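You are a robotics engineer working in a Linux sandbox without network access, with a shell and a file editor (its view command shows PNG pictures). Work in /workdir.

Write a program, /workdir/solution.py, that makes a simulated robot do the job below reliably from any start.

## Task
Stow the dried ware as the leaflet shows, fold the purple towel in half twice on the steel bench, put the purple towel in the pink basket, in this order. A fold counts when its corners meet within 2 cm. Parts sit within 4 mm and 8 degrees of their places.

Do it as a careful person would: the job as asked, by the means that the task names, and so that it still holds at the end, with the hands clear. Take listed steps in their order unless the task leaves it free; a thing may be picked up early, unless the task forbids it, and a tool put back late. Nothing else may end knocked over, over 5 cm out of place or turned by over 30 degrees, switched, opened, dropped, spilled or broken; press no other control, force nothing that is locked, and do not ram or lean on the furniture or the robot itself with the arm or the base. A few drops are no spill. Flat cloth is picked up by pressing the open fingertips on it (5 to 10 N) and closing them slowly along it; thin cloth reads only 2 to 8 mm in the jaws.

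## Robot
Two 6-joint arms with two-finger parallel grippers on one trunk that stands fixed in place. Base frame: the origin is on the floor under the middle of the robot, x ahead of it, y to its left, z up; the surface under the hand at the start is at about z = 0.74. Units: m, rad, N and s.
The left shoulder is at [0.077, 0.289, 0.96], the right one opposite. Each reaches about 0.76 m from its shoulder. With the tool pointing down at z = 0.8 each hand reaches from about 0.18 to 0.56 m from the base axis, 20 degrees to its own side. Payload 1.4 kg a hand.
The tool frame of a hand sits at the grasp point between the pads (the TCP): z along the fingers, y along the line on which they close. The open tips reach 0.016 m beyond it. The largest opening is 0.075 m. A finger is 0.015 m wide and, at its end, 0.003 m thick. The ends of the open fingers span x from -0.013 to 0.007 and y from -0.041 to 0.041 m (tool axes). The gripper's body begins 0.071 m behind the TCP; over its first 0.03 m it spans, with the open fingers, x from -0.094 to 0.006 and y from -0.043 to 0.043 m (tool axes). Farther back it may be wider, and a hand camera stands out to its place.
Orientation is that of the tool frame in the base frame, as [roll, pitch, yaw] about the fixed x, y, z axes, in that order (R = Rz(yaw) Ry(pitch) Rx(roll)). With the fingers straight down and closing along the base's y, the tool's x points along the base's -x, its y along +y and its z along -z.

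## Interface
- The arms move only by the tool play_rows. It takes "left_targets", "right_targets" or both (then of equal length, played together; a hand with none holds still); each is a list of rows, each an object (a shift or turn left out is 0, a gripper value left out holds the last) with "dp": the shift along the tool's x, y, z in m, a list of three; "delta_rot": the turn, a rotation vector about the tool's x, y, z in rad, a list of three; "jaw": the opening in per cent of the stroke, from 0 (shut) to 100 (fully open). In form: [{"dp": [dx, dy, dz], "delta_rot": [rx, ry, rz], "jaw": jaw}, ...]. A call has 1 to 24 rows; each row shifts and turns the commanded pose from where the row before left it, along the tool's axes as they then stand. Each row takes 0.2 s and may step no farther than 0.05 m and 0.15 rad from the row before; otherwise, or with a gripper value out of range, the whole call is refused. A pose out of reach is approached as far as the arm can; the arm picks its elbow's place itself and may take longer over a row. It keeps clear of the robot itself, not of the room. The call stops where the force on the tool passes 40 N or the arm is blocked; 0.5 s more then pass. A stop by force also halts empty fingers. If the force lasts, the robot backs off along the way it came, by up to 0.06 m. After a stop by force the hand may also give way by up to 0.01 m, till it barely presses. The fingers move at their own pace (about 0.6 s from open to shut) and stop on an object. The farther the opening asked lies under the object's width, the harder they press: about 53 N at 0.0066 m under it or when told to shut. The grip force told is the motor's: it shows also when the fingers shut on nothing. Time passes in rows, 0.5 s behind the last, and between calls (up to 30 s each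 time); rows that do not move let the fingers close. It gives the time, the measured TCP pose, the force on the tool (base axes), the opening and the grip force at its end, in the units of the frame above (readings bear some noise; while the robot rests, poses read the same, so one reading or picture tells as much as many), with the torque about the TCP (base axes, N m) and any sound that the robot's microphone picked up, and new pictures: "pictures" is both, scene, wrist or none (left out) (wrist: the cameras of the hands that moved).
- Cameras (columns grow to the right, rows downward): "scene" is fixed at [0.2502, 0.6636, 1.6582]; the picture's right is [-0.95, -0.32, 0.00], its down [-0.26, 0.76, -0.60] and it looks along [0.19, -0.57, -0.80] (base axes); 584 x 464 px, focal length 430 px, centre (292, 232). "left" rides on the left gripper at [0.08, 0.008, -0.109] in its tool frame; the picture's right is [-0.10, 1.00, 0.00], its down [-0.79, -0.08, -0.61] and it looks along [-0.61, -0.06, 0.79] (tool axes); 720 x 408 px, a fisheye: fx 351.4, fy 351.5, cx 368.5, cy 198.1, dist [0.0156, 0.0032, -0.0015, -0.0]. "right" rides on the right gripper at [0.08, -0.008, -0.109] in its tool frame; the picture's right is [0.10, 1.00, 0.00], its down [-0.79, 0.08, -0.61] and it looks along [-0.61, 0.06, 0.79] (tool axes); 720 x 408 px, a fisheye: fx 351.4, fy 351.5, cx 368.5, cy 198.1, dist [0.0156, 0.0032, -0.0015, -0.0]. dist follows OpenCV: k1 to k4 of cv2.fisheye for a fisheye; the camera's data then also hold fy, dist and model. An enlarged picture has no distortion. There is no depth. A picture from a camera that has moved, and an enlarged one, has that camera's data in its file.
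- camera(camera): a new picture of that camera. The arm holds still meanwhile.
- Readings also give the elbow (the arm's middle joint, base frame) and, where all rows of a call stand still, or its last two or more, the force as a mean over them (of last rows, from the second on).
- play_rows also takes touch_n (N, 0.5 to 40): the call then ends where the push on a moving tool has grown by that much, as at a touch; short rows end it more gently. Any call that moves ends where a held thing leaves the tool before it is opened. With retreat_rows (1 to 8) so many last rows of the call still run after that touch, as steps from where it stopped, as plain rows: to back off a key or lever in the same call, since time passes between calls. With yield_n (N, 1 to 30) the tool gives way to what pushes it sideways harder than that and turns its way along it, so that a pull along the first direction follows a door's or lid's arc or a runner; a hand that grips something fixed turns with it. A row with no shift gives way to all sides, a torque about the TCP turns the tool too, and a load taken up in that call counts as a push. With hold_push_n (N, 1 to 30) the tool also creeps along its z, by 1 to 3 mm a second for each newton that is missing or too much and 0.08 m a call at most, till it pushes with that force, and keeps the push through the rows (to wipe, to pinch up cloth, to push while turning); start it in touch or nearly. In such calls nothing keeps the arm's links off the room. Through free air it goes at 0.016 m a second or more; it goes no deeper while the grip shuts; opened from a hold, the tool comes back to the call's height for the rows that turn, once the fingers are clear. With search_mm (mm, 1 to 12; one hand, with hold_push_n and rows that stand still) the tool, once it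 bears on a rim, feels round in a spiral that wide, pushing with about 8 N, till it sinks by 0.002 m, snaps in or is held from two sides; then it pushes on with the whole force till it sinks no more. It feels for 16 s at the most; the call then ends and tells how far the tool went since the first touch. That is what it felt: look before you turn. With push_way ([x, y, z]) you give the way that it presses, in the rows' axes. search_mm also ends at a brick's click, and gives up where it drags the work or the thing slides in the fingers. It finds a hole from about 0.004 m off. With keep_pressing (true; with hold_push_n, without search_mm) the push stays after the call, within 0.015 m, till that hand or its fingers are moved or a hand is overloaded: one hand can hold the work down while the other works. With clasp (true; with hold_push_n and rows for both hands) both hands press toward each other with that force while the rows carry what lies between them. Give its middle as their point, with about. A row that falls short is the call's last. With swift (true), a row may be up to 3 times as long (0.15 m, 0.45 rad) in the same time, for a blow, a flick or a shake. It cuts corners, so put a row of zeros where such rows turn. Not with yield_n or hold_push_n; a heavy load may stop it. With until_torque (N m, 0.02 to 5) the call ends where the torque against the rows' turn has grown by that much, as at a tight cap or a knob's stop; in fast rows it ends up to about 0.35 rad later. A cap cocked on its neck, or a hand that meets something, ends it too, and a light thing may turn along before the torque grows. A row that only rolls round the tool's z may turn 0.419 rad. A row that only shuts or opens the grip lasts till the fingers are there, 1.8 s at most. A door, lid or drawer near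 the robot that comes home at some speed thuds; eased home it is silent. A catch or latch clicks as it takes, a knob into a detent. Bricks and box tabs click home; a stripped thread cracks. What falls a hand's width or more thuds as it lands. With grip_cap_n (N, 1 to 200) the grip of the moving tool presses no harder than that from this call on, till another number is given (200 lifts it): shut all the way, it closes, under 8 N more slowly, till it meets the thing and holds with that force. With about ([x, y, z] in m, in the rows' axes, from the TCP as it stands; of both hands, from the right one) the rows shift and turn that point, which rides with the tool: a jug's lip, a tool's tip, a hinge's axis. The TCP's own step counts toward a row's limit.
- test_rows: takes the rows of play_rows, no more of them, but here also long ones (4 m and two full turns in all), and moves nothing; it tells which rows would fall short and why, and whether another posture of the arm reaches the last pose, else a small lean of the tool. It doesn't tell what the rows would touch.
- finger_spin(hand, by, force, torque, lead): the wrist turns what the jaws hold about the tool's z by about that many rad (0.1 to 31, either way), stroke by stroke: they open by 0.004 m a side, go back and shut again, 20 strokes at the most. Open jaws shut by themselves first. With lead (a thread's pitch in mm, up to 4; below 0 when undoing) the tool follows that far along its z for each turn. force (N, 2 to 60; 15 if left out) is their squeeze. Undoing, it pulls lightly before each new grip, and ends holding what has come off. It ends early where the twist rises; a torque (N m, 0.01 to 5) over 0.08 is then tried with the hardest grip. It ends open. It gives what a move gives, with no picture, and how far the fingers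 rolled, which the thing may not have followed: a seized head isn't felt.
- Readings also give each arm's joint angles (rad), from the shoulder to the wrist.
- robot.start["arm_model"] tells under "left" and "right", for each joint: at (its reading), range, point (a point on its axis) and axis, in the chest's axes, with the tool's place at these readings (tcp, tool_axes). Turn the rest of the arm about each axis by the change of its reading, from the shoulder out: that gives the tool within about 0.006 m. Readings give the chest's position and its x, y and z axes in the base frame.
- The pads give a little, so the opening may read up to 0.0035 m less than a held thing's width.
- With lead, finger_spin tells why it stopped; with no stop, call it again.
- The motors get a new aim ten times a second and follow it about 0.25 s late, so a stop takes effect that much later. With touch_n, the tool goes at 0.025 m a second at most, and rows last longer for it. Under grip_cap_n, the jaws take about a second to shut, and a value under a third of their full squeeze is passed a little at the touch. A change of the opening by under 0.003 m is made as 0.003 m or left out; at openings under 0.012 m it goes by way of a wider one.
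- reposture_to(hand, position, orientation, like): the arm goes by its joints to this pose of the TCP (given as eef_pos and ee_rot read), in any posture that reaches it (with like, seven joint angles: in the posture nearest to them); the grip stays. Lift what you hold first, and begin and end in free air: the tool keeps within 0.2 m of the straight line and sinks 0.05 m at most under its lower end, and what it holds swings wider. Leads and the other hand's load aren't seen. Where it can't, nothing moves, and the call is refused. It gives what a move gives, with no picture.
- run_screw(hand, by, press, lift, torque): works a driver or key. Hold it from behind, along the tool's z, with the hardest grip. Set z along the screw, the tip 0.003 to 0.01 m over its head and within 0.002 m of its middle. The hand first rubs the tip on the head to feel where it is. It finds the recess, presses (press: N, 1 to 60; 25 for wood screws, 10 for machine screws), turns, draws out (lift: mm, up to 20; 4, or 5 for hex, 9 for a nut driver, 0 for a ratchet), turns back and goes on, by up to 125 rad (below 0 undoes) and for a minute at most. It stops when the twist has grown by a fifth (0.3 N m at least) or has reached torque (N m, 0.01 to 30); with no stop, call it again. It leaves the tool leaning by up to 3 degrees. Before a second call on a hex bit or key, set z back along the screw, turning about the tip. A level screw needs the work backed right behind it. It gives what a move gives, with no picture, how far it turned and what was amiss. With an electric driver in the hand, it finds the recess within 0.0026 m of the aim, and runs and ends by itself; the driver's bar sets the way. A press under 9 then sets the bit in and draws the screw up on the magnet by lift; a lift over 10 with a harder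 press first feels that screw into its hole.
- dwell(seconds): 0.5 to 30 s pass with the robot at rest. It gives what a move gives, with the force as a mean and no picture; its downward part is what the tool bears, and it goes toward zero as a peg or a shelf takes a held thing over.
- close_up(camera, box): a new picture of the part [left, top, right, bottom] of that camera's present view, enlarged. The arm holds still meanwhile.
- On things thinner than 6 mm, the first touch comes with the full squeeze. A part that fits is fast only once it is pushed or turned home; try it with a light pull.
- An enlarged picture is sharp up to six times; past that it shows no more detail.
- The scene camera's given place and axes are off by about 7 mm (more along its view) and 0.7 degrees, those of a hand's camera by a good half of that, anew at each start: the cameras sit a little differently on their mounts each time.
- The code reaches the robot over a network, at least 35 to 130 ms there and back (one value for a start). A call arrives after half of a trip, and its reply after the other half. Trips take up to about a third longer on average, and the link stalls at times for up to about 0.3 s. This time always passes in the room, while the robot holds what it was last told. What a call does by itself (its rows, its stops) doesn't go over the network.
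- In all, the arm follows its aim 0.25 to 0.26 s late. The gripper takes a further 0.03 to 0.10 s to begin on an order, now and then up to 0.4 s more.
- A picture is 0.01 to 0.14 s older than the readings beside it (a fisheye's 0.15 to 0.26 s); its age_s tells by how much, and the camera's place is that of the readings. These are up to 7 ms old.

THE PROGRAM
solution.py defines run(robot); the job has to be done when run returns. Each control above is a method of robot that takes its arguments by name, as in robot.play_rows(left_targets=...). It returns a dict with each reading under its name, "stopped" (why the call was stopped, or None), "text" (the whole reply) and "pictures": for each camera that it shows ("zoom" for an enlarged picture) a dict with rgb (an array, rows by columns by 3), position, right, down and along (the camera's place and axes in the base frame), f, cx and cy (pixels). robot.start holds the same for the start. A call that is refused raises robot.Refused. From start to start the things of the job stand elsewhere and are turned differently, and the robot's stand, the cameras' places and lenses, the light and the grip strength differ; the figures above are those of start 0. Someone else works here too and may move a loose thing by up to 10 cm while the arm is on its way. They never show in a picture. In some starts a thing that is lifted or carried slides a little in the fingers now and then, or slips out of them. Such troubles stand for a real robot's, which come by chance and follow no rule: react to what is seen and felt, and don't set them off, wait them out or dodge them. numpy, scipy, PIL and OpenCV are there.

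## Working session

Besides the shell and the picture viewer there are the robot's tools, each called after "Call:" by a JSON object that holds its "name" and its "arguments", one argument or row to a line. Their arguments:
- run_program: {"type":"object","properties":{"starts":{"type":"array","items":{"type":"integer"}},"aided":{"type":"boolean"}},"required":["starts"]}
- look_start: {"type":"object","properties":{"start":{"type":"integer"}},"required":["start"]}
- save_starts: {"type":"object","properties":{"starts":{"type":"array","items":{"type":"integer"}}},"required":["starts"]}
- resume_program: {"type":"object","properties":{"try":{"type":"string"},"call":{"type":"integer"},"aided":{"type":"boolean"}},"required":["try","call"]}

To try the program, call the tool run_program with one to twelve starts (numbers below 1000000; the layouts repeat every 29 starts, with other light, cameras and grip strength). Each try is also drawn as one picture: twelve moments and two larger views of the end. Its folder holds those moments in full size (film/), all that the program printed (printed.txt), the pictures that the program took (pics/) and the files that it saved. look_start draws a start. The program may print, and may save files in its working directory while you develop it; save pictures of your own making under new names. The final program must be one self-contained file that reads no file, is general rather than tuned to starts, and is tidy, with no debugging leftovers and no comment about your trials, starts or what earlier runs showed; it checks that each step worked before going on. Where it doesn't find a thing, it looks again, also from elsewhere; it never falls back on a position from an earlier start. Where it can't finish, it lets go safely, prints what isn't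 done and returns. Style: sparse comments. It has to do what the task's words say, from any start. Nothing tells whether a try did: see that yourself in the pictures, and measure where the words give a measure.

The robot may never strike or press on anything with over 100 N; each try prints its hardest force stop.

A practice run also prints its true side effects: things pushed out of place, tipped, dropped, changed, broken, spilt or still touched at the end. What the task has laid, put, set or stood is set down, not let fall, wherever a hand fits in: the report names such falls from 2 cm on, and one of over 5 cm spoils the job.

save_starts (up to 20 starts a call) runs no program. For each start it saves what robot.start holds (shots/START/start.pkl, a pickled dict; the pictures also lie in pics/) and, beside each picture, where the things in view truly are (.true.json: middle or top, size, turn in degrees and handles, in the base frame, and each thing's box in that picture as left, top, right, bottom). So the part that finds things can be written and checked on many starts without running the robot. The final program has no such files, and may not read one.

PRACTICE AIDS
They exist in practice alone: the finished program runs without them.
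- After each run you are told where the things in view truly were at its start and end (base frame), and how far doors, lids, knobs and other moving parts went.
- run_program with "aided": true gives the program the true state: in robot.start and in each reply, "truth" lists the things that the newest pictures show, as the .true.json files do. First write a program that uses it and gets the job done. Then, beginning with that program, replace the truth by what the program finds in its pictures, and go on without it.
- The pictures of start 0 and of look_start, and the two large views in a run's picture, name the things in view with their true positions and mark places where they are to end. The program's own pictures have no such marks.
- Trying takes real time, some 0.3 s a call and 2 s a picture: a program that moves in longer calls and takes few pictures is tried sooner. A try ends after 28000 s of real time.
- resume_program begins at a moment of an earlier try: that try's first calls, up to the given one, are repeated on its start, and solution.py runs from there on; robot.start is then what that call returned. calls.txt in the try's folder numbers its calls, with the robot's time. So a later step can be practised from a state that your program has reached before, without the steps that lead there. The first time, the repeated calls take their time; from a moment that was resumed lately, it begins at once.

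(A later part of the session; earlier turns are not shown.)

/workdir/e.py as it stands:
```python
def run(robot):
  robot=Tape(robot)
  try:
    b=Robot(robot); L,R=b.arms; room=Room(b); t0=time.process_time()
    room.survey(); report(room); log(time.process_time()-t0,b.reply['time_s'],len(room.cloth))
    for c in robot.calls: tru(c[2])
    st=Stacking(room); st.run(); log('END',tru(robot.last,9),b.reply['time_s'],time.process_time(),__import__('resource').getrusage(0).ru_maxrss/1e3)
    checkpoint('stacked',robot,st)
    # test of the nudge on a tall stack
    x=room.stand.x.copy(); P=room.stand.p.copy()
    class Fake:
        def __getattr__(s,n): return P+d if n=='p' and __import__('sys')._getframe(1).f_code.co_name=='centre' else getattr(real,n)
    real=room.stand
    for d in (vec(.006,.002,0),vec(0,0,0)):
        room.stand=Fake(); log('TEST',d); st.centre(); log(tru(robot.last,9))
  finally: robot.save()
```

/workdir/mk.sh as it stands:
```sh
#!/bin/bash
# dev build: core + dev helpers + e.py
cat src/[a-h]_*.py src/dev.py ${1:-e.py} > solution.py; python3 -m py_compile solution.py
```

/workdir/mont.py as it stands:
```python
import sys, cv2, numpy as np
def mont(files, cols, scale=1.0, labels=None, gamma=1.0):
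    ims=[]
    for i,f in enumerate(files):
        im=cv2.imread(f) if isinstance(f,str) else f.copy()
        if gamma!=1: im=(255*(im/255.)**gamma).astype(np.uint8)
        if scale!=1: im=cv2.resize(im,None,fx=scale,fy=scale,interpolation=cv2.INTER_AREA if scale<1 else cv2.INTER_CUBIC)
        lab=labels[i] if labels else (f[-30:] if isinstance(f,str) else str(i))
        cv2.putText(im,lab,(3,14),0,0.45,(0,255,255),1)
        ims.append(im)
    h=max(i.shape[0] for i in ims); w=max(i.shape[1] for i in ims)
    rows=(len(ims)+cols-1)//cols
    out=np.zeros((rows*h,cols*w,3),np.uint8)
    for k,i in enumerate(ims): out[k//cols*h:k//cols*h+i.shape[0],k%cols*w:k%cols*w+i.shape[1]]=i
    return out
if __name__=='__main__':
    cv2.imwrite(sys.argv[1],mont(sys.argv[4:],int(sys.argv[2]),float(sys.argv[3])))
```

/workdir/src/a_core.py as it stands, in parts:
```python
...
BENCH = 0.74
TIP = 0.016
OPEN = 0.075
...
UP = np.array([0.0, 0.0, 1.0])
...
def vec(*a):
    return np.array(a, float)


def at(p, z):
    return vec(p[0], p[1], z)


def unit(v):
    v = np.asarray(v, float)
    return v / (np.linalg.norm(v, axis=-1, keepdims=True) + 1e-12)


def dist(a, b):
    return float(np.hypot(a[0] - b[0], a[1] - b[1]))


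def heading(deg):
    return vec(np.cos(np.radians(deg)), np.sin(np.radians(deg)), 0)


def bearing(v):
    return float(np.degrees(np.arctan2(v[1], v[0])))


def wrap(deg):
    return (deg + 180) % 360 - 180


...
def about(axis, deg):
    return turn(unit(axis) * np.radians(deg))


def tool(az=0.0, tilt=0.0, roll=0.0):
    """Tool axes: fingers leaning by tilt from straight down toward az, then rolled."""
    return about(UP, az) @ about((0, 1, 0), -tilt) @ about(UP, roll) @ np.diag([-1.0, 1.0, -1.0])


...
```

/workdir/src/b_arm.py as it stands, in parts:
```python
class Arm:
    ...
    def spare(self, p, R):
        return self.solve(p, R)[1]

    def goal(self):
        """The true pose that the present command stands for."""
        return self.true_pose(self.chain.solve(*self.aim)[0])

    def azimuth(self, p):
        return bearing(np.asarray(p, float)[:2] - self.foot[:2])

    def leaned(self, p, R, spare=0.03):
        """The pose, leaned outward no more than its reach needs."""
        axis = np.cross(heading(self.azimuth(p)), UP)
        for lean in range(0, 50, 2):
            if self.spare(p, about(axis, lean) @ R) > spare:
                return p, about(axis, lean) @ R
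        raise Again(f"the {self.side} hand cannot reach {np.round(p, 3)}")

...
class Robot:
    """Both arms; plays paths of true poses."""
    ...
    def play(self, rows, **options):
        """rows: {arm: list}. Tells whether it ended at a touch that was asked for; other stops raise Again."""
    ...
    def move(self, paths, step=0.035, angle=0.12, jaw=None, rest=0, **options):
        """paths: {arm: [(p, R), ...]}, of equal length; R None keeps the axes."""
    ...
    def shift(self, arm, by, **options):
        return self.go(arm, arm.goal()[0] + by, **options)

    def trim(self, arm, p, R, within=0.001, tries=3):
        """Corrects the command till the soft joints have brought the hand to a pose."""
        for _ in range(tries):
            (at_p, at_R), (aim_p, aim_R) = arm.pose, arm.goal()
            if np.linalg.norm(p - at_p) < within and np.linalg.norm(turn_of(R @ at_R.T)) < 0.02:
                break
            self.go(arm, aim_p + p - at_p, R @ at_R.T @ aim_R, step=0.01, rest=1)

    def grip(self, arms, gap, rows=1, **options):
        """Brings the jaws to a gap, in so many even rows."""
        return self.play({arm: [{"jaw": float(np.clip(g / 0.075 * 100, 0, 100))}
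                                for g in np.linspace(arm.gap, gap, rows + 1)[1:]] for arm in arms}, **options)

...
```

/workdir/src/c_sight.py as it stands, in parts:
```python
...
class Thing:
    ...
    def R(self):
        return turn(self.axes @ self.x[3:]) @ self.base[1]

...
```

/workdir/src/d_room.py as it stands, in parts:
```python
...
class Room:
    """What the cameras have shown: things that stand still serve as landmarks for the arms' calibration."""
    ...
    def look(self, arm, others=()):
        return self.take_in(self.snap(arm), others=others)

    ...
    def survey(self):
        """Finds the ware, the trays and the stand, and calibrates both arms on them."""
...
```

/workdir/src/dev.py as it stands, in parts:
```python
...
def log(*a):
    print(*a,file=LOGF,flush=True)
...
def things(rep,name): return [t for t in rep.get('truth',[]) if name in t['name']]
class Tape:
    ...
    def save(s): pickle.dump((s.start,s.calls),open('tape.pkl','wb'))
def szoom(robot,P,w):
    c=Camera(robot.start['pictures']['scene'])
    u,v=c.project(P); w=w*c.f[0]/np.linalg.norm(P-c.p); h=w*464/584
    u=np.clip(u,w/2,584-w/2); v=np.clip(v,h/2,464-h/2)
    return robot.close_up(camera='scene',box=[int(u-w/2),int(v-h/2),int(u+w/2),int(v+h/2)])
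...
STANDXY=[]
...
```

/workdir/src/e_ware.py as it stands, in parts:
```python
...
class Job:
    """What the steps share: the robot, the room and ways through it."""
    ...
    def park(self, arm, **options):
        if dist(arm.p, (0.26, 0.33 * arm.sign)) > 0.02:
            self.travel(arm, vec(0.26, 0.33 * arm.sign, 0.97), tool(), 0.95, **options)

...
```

```bash
cd /workdir && tail -n 22 runs/007_start1/solution.py | cut -c1-220; python3 - <<'E'
from off import *
P='runs/007_start1/pics/'
ims=[cv2.resize((255*(cv2.imread(P+f)/255.)**.7).astype(np.uint8),(600,477)) for f in ('007_zoom.png','008_zoom.png','013_zoom.png','017_zoom.png','022_zoom.png')]
ims.append(cv2.resize((255*(cv2.imread(P+'021_left.png')[::-1,::-1,][:,100:620]/255.)**.7).astype(np.uint8),(600,477)))
cv2.imwrite('v/a.png',mont(ims,3,.85))
E
```

```text
    b.go(R,(0.3,-0.45,0.98),tool())
    b.go(L,(0.45,0.15,0.98),tool(0,30))
    see(L,(0.62,0.04,0.88),(0.86,-0.04,0.79),170,tag='leaflet')
    snap(b,L,'leaflet',vec(0.86,0.05,0.79),150)
    see(L,(0.50,0.10,0.96),(0.64,0.04,0.745),250,tag='ring')
    see(L,(0.50,0.12,1.02),(0.70,-0.12,1.0),250,tag='pegs')
    see(L,(0.60,0.12,0.98),(0.70,-0.12,1.0),200,tag='pegs')
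    b.go(L,(0.45,0.2,1.0),tool(0,30))
    see(L,(0.25,0.05,0.84),(0.29,0.21,0.77),350,tag='bowl')
    b.go(L,(0.3,0.15,1.0),tool(0,10))
    see(R,(0.45,-0.2,0.95),(0.70,-0.18,1.0),300,tag='pegs')
    see(R,(0.42,-0.15,1.02),(0.68,-0.12,0.745),None,tag='plate')
    see(R,(0.5,-0.4,1.02),(0.70,-0.2,1.0),200,tag='pegs')
    see(R,(0.54,-0.47,0.98),(0.63,-0.47,0.755),380,tag='ladle')
    see(R,(0.5,-0.40,0.92),(0.63,-0.47,0.755),400,tag='ladle')
    b.go(R,(0.4,-0.2,0.98),tool(0,10))
    see(R,(0.33,-0.16,0.86),(0.33,-0.42,0.77),300,tag='basin')
    b.go(R,(0.35,-0.3,0.98),tool(0,10))
    b.grip([R],0.0); snap(b,R,'shut',R.p,150)
    b.grip([R],0.03); snap(b,R,'half',R.p,200)
    szoom(robot,R.p+UP*0.07,0.3)
  finally: save()
```

View /workdir/v/a.png

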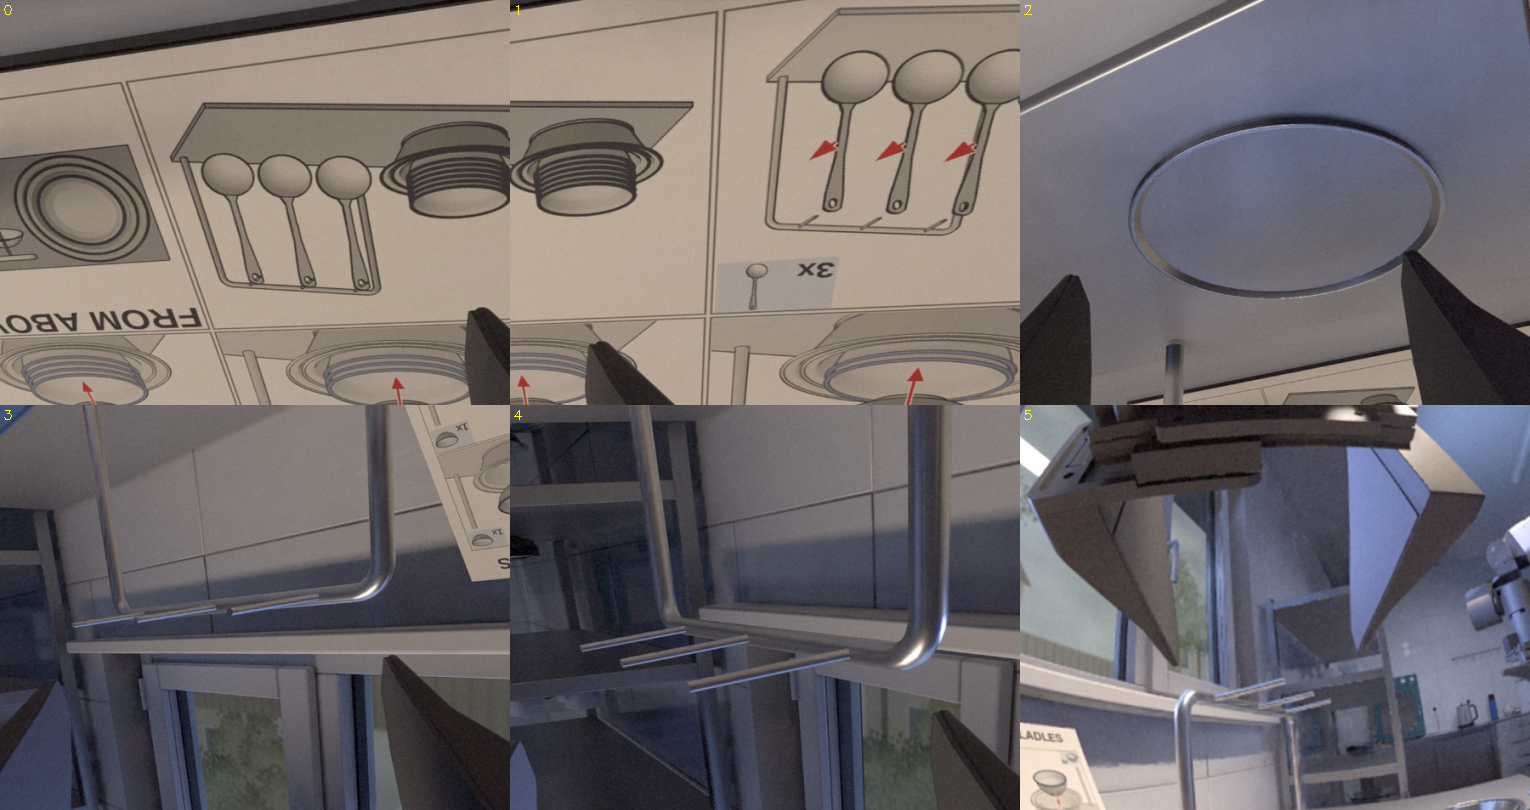

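```bash
cd /workdir && ls runs/006_start1/pics | grep png | tr '\n' ' '; sed -n '/^def run/,$p' runs/006_start1/solution.py | cut -c1-200; cat runs/006_start1/log.txt runs/006_start1/printed.txt 2>/dev/null | cut -c1-250 | tail -20; python3 - <<'E'
from off import *
F=sorted(glob.glob('runs/006_start1/pics/*.png'))[3:]
ims=[cv2.resize((255*(cv2.imread(f)/255.)**.7).astype(np.uint8),(500,400)) for f in F][:12]
cv2.imwrite('v/a.png',mont(ims,3,1))
E
```

```text
000_left.png 000_right.png 000_scene.png 002_zoom.png 003_zoom.png 007_left.png 010_left.png 012_right.png 015_right.png 017_zoom.png 018_right.png 020_zoom.png 021_right.png def run(robot):
    b=setup(robot,1); L,R=b.arms
    t=tw(robot.start); c=np.array(t['own_corners'])
    b.move({L:[((0.3,0.3,1.0),tool())],R:[((0.42,-0.10,0.93),tool(0,-25))]}); state(b)
    robot.close_up(camera='right',box=[200,0,540,300])
    szoom(robot,at(t['centre'],0.75),0.45)
    C,D=c[2],c[3]
    pc=C+vec(0.012,-0.015,0); pd=D+vec(0.004,0.022,0)
    b.move({L:[(at(pc,0.90),tool(-20)),(at(pc,0.775),None)],R:[(at(pd,0.90),tool(0)),(at(pd,0.775),None)]},jaw=0.025); state(b)
    for a,p in((L,pc),(R,pd)):
        b.go(a,at(p,0.74),step=0.003,touch_n=4); state(b,'touch'); log(b.reply['text'])
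        r=robot.camera(camera=a.side)
        b.play({a:[{}]*4+[{'jaw':j} for j in np.linspace(30,0,10)]+[{}]*2},hold_push_n=6); state(b,'pinch'); log(b.reply['text'])
        a.aim=a.read_pose()
        r=robot.camera(camera=a.side)
    b.move({a:[(a.p+UP*0.05,None)] for a in b.arms},step=0.015); state(b,'lift')
    tw(szoom(robot,at(t['centre'],0.78),0.5))
    robot.camera(camera='right')
    b.move({L:[((0.36,0.03,1.05),tool())],R:[((0.36,-0.20,1.05),tool())]},step=0.025); state(b,'lift')
    tw(szoom(robot,at(t['centre'],0.9),0.6))
    robot.camera(camera='right')
left_joint angles: [1.019, 0.986, 0.0, 1.253, 0.878, 1.536, 0.672]
left_elbow: [0.186, 0.095, 1.106]
right_eef_pos: [0.3077, -0.3479, 0.7657]
right_ee_rot: [-3.133, 0.197, -3.119]
right_force: [-1.6, 0.2, 8.8]
right_mean force: [-0.67, -0.8, 4.15]
right_ft_torque: [-0.03, 0.09, -0.01]
right_finger_gap: 0.0
right_grip_force: 38.9
right_joint angles: [-0.178, 0.298, 0.0, 2.443, 0.206, 1.539, -0.195]
right_elbow: [0.156, -0.3171, 1.2119]
right joints allow a turn about the tool's z of: [2.443, -1.92]
chest position: [-0.0002, 0.0002, 0.9599]
chest axes: [[1.0, 0.0, 0.0001], [0.0, 1.0, -0.0001], [-0.0001, 0.0001, 1.0]]
  27.5 lift l [ 0.2697 -0.08    0.8078] err [-1.4  0.7 -3.2] [ 0.1  0.2 -0.1] F [-0.9  0.9 -1.7] gap 0.0036 12.4 
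  27.5 lift r [ 0.3078 -0.3449  0.8122] err [ 1.2  0.  -3.8] [ 0.3  0.  -0.5] F [ 1.7  0.4 -1.6] gap 0.0 39.1 
   towel [[0.415, -0.128, 0.741], [0.387, -0.032, 0.741], [0.248, -0.034, 0.741], [0.31, -0.236, 0.75]] 0.4 0.811 {}
  30.3 lift l [ 0.3392 -0.0038  0.9808] err [-15.5 -38.1 -63.6] [-1.1 -0.9 -6. ] F [ 3.4 -4.6  0.3] gap 0.0036 13.1 
  30.3 lift r [ 0.347  -0.2377  0.9907] err [-12.7 -37.6 -59.3] [ 0.8 -2.3 -0.1] F [-2.2 -1.  -1.7] gap 0.0 39.0 
   towel [[0.376, -0.12, 0.741], [0.373, 0.053, 0.774], [0.318, 0.028, 0.897], [0.335, 0.035, 0.8]] 0.19 0.978 {}
```

View /workdir/v/a.png

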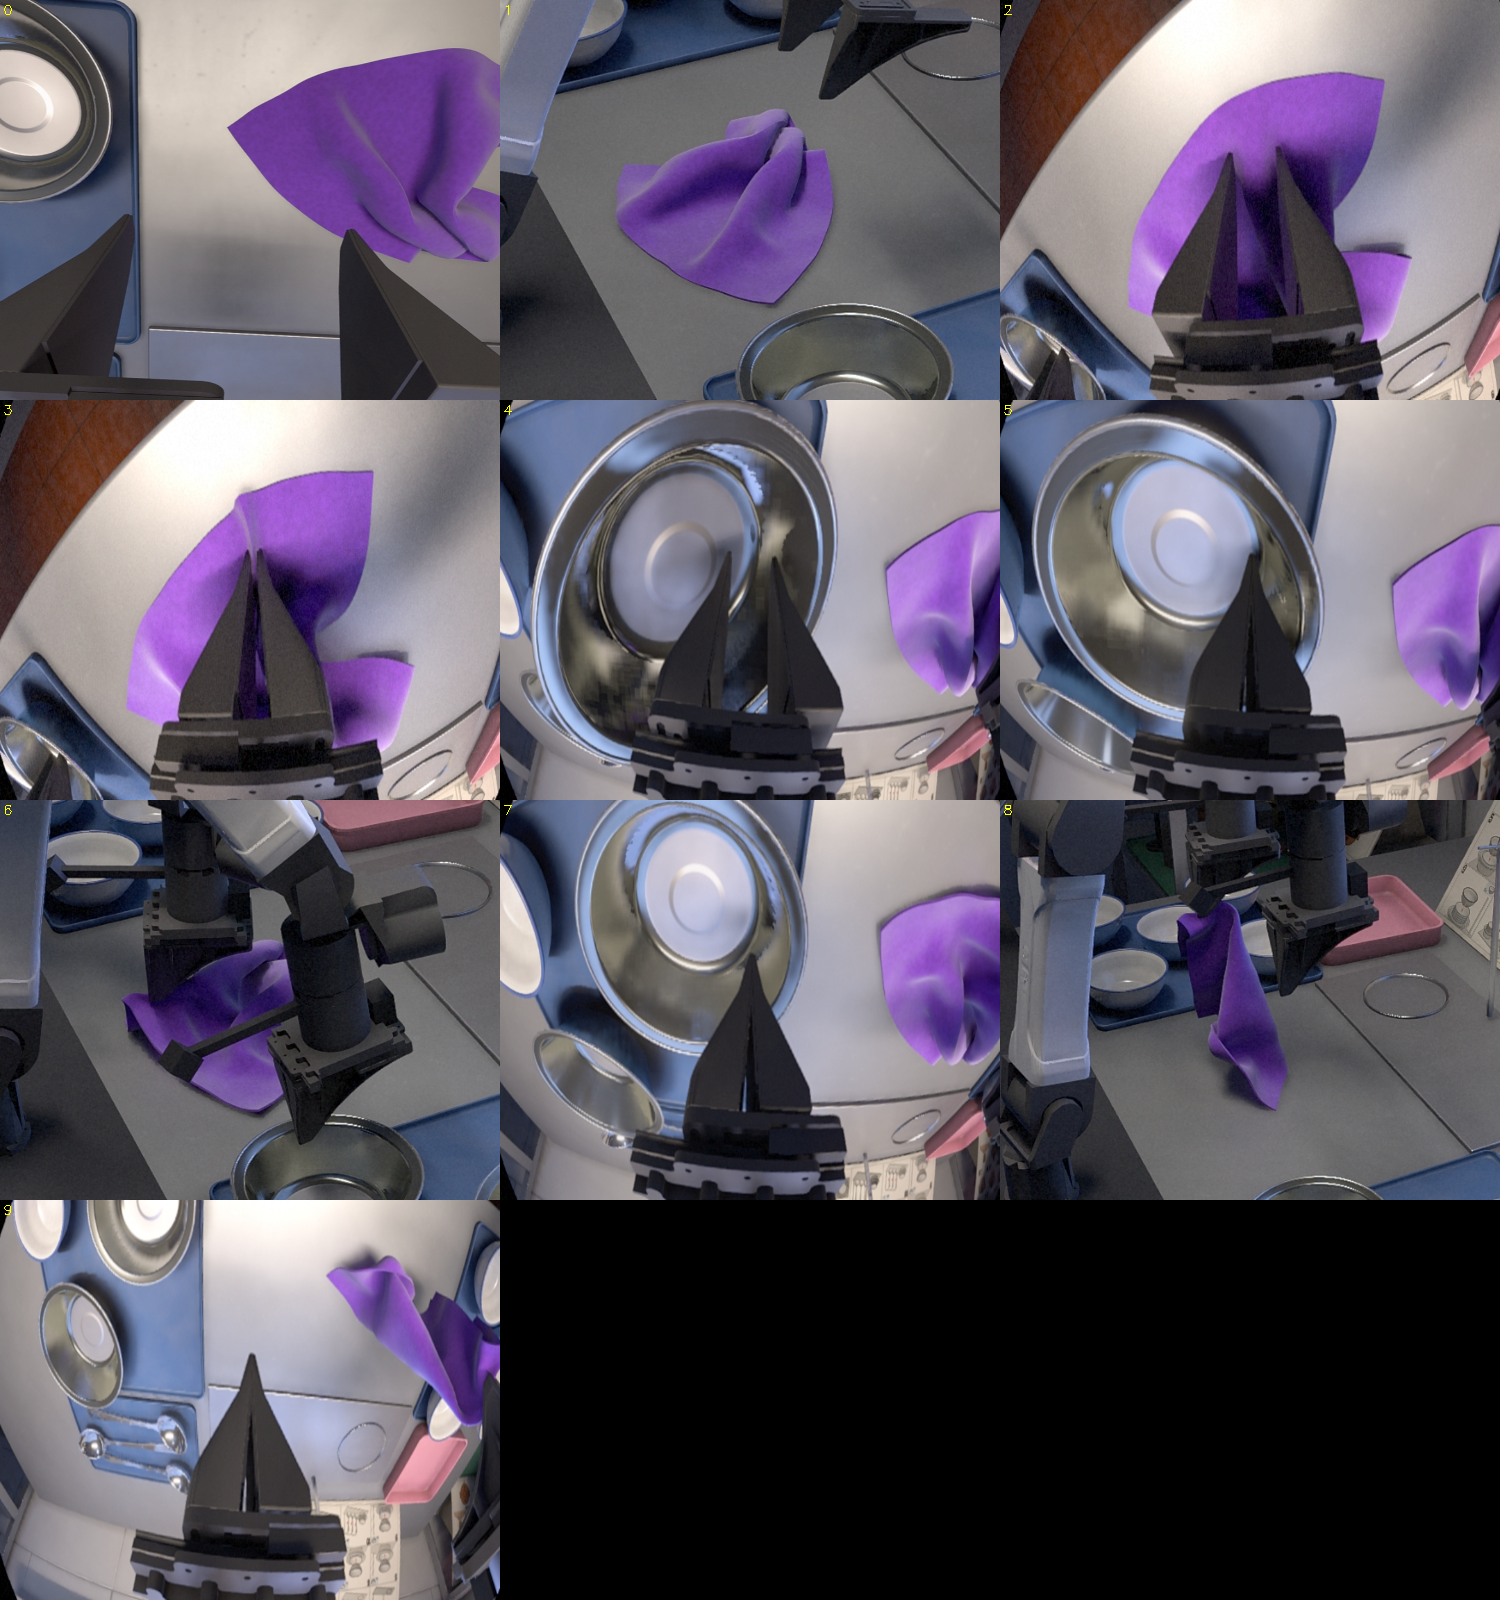

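```bash
cd /workdir && cat >> src/dev.py <<'E'
def variant(tag):
    i=0
    while True:
        try: os.mkdir('/workdir/var/%s_%d'%(tag,i)); return i
        except FileExistsError: i+=1
def towel(rep,room):
    for t in things(rep,'stand'): STANDXY[:]=[vec(*t['centre'][:2],.74)+(0,.1242,0)]
    T=things(rep,'towel')
    if T: return np.array(T[0]['own_corners'])+at(room.stand.p-STANDXY[0],0),T[0]
    return None,None
def tlog(tag,rep,room):
    c,t=towel(rep,room)
    log('%6.1f'%room.body.reply['time_s'],tag,t and (np.round((c-(0,0,.74))*1e3).astype(int).tolist(),'open',t['lies_open'],'top',round(t['top_z']-.74,3),{k:v for k,v in t.items() if k not in('name','centre','corners','top_z','own_corners','lies_open','box')}),[a.gap for a in room.body.arms]); return c
E
mkdir -p var; cat > e3.py <<'E'
SIDE=.26
def tips(p,R): return p-TIP*R[:,2],R
def lean_for(arm,points,forward,flip=np.eye(3)):
    return next((l for l in range(0,50,5) if all(arm.spare(*tips(p,flip@tool(forward,l)))>.08 for p in points)),45)
def run(robot):
  robot=Tape(robot); V=variant('e3a'); log('variant',V,os.getcwd())
  INSET,GAP,FLIP,DIAG=[(.005,.025,30,0),(-.005,.03,30,0),(.005,.025,0,0),(.008,.022,30,45),(.003,.016,30,0),(-.004,.02,0,0)][V]
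  try:
    b=Robot(robot); L,R=b.arms; room=Room(b); room.survey(); job=Job(room); S=room.stand.p-(0,.1242,0)
    for c in robot.calls: towel(c[2],room)
    x0,y0=S[0]-.265,float(np.clip(0,S[1]-.07,S[1]+.07)); mid=vec(x0,y0,BENCH); shots=[]
    def zoom(tag,z=.78,w=.5): return tlog(tag,szoom(robot,at(mid,z),w),room)
    def over(tag,at_=None):
        m=mid if at_ is None else at_
        b.move({a:[(at(a.p,max(a.p[2],.84)),None),a.leaned(vec(m[0]-.07,m[1]+.17*a.sign,.95),tool(-30*a.sign,-8),.1)] for a in b.arms},jaw=OPEN,rest=3)
        for a in b.arms:
            v=room.look(a); shots.append(dict(tag=tag,data=v.data,p=v.p,R=v.R,zoom=1,hand=v.hand,gap=v.gap,truth=towel(robot.last,room)[0]))
        return zoom(tag)
    def pinch(P):
        b.move({a:[tips(p+.06*UP,R_),tips(p+.012*UP,R_)] for a,(p,R_) in P.items()},jaw=GAP,rest=1)
        for a,(p,R_) in P.items(): b.trim(a,*tips(p+.012*UP,R_),.0015,1)
        b.move({a:[(a.goal()[0]-.014*UP,None)] for a in P},step=.005,rest=1)
        log('   down',[(((a.p+TIP*a.R[:,2]-p)*1e3).round(1),a.force) for a,(p,_) in P.items()])
        b.play({a:[{}]*3+[{'jaw':j} for j in np.linspace(GAP/.075*100,0,9)[1:]]+[{}] for a in P},hold_push_n=6)
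        log('   shut',[(((a.p+TIP*a.R[:,2]-p)*1e3).round(1),a.force,a.gap,b.reply[a.side+'_grip_force']) for a,(p,_) in P.items()])
        b.move({a:[(a.p+.02*UP,None)] for a in P},step=.01)
    def corner_pose(a,c,inward,along,others=()):
        d=unit(inward*np.cos(np.radians(DIAG))+along*np.sin(np.radians(DIAG)))
        p=at(c,BENCH+.002)+(INSET+GAP/2)*d+(0 if DIAG else .012)*along
        f=min((bearing(d)+90,bearing(d)-90),key=lambda f:abs(wrap(f-a.azimuth(p))))
        return p,tool(f,lean_for(a,[p],f)),f
    c=over('start',vec(x0,S[1],BENCH))
    # spread
    eL,eR=heading(-12),heading(12)
    P={L:corner_pose(L,c[2],heading(-5),heading(-95)),R:corner_pose(R,c[3],heading(32),heading(120))}
    pinch({a:P[a][:2] for a in P}); zoom('pinched')
    half=SIDE/2-.012-.003
    def both(x,z,flip,h=half,y=y0): return {a:a.leaned(*tips(vec(x,y+h*a.sign,z),about((0,1,0),-flip)@tool(-90*a.sign,10)),.06) for a in b.arms}
    def path(pts,**k): W=[both(*w) for w in pts]; b.move({a:[w[a] for w in W] for a in b.arms},**k)
    path([(x0-.06,.86,10,half-.005,S[1]/2+y0/2),(x0+.03,1.02,25),(x0+.125,1.015,30)],step=.025,rest=2); zoom('hang',.88,.6)
    path([(x0+.10,.94,30),(x0+.03,.85,30),(x0-.05,.79,FLIP),(x0-.11,.752,FLIP/2),(x0-.125,.748,FLIP/3)],step=.02,rest=1); zoom('laid')
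    b.grip(b.arms,.025,3); b.move({a:[(a.goal()[0]+vec(-.012,0,.03),None)] for a in b.arms},step=.012)
    c=over('spread')
    # fold 1
    way=unit(at(c[0]+c[1]-c[2]-c[3],0)); 
    P={L:corner_pose(L,c[2],unit(at(c[1]-c[2],0)),unit(at(c[3]-c[2],0))),R:corner_pose(R,c[3],unit(at(c[0]-c[3],0)),unit(at(c[2]-c[3],0)))}
    pinch({a:P[a][:2] for a in P}); zoom('pinched')
    def fold(P,T,way,z):
        axis=np.cross(UP,way); W={a:[] for a in P}
        for a,(p,R_,f) in P.items():
            for t in (.1,.25,.5,.75,.9,1):
                q=p+(T[a]-p)*t; q[2]=BENCH+z*t+.085*np.sin(np.pi*t)**.8
                W[a].append(a.leaned(*tips(q,about(axis,FLIP*t)@tool(f,10)),.06))
        b.move(W,step=.02,rest=1)
        for a in P: b.trim(a,*W[a][-1],.002,1)
        zoom('over')
        b.grip(list(P),.025,3); zoom('opened')
        b.move({a:[(a.goal()[0]+.02*way+.006*UP,None),(a.goal()[0]+.03*way+.04*UP,None)] for a in P},step=.01)
    side=unit(at(c[1]-c[0],0)); back=(INSET+GAP)*(.7 if DIAG else 1)-.004
    fold(P,{L:c[1]-back*way-.012*side,R:c[0]-back*way+.012*side},way,.01)
    c=over('fold1'); log('   gaps',dist(c[2],c[1]),dist(c[3],c[0]))
    # fold 2, one hand
    far=(c[0]+c[3])/2,(c[1]+c[2])/2; way2=unit(at(far[1]-far[0],0)); e0,e1=[at(f,BENCH+.004)-.063*way for f in far]
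    p=e0+(INSET+GAP/2)*way2; f=bearing(way2)-90
    P={R:(p,tool(f,lean_for(R,[p],f)),f)}; job.park(L)
    pinch({a:P[a][:2] for a in P}); zoom('pinched')
    fold(P,{R:e1-(INSET+GAP-.004)*way2},way2,.018)
    c=over('fold2'); log('   gaps',[round(dist(c[i],c[j]),3) for i in range(4) for j in range(i)])
    p=e1-(INSET+GAP/2+.003)*way2; p[2]=BENCH+.006; job.park(R)
    pinch({L:(p,tool(f,lean_for(L,[p],f)))}); zoom('pinched')
    b.move({L:[L.leaned(*tips(at(p-.05*way2,.9),tool(f,15)),.06)]},step=.02,rest=2); zoom('lifted',.82)
    b.move({L:[L.leaned(*tips(at(q,z),tool(f,15)),.06) for q,z in ((p-.12*way2,.88),(p-.09*way2,.81),(p,.755))]},step=.02,rest=1)
    b.grip([L],.03,3); b.shift(L,.04*UP,step=.012); c=over('relaid'); log('   gaps',[round(dist(c[i],c[j]),3) for i in range(4) for j in range(i)])
  finally: robot.save(); pickle.dump(shots,open('shots.pkl','wb'))
E
./mk.sh e3.py
```

```text
(no output)
```

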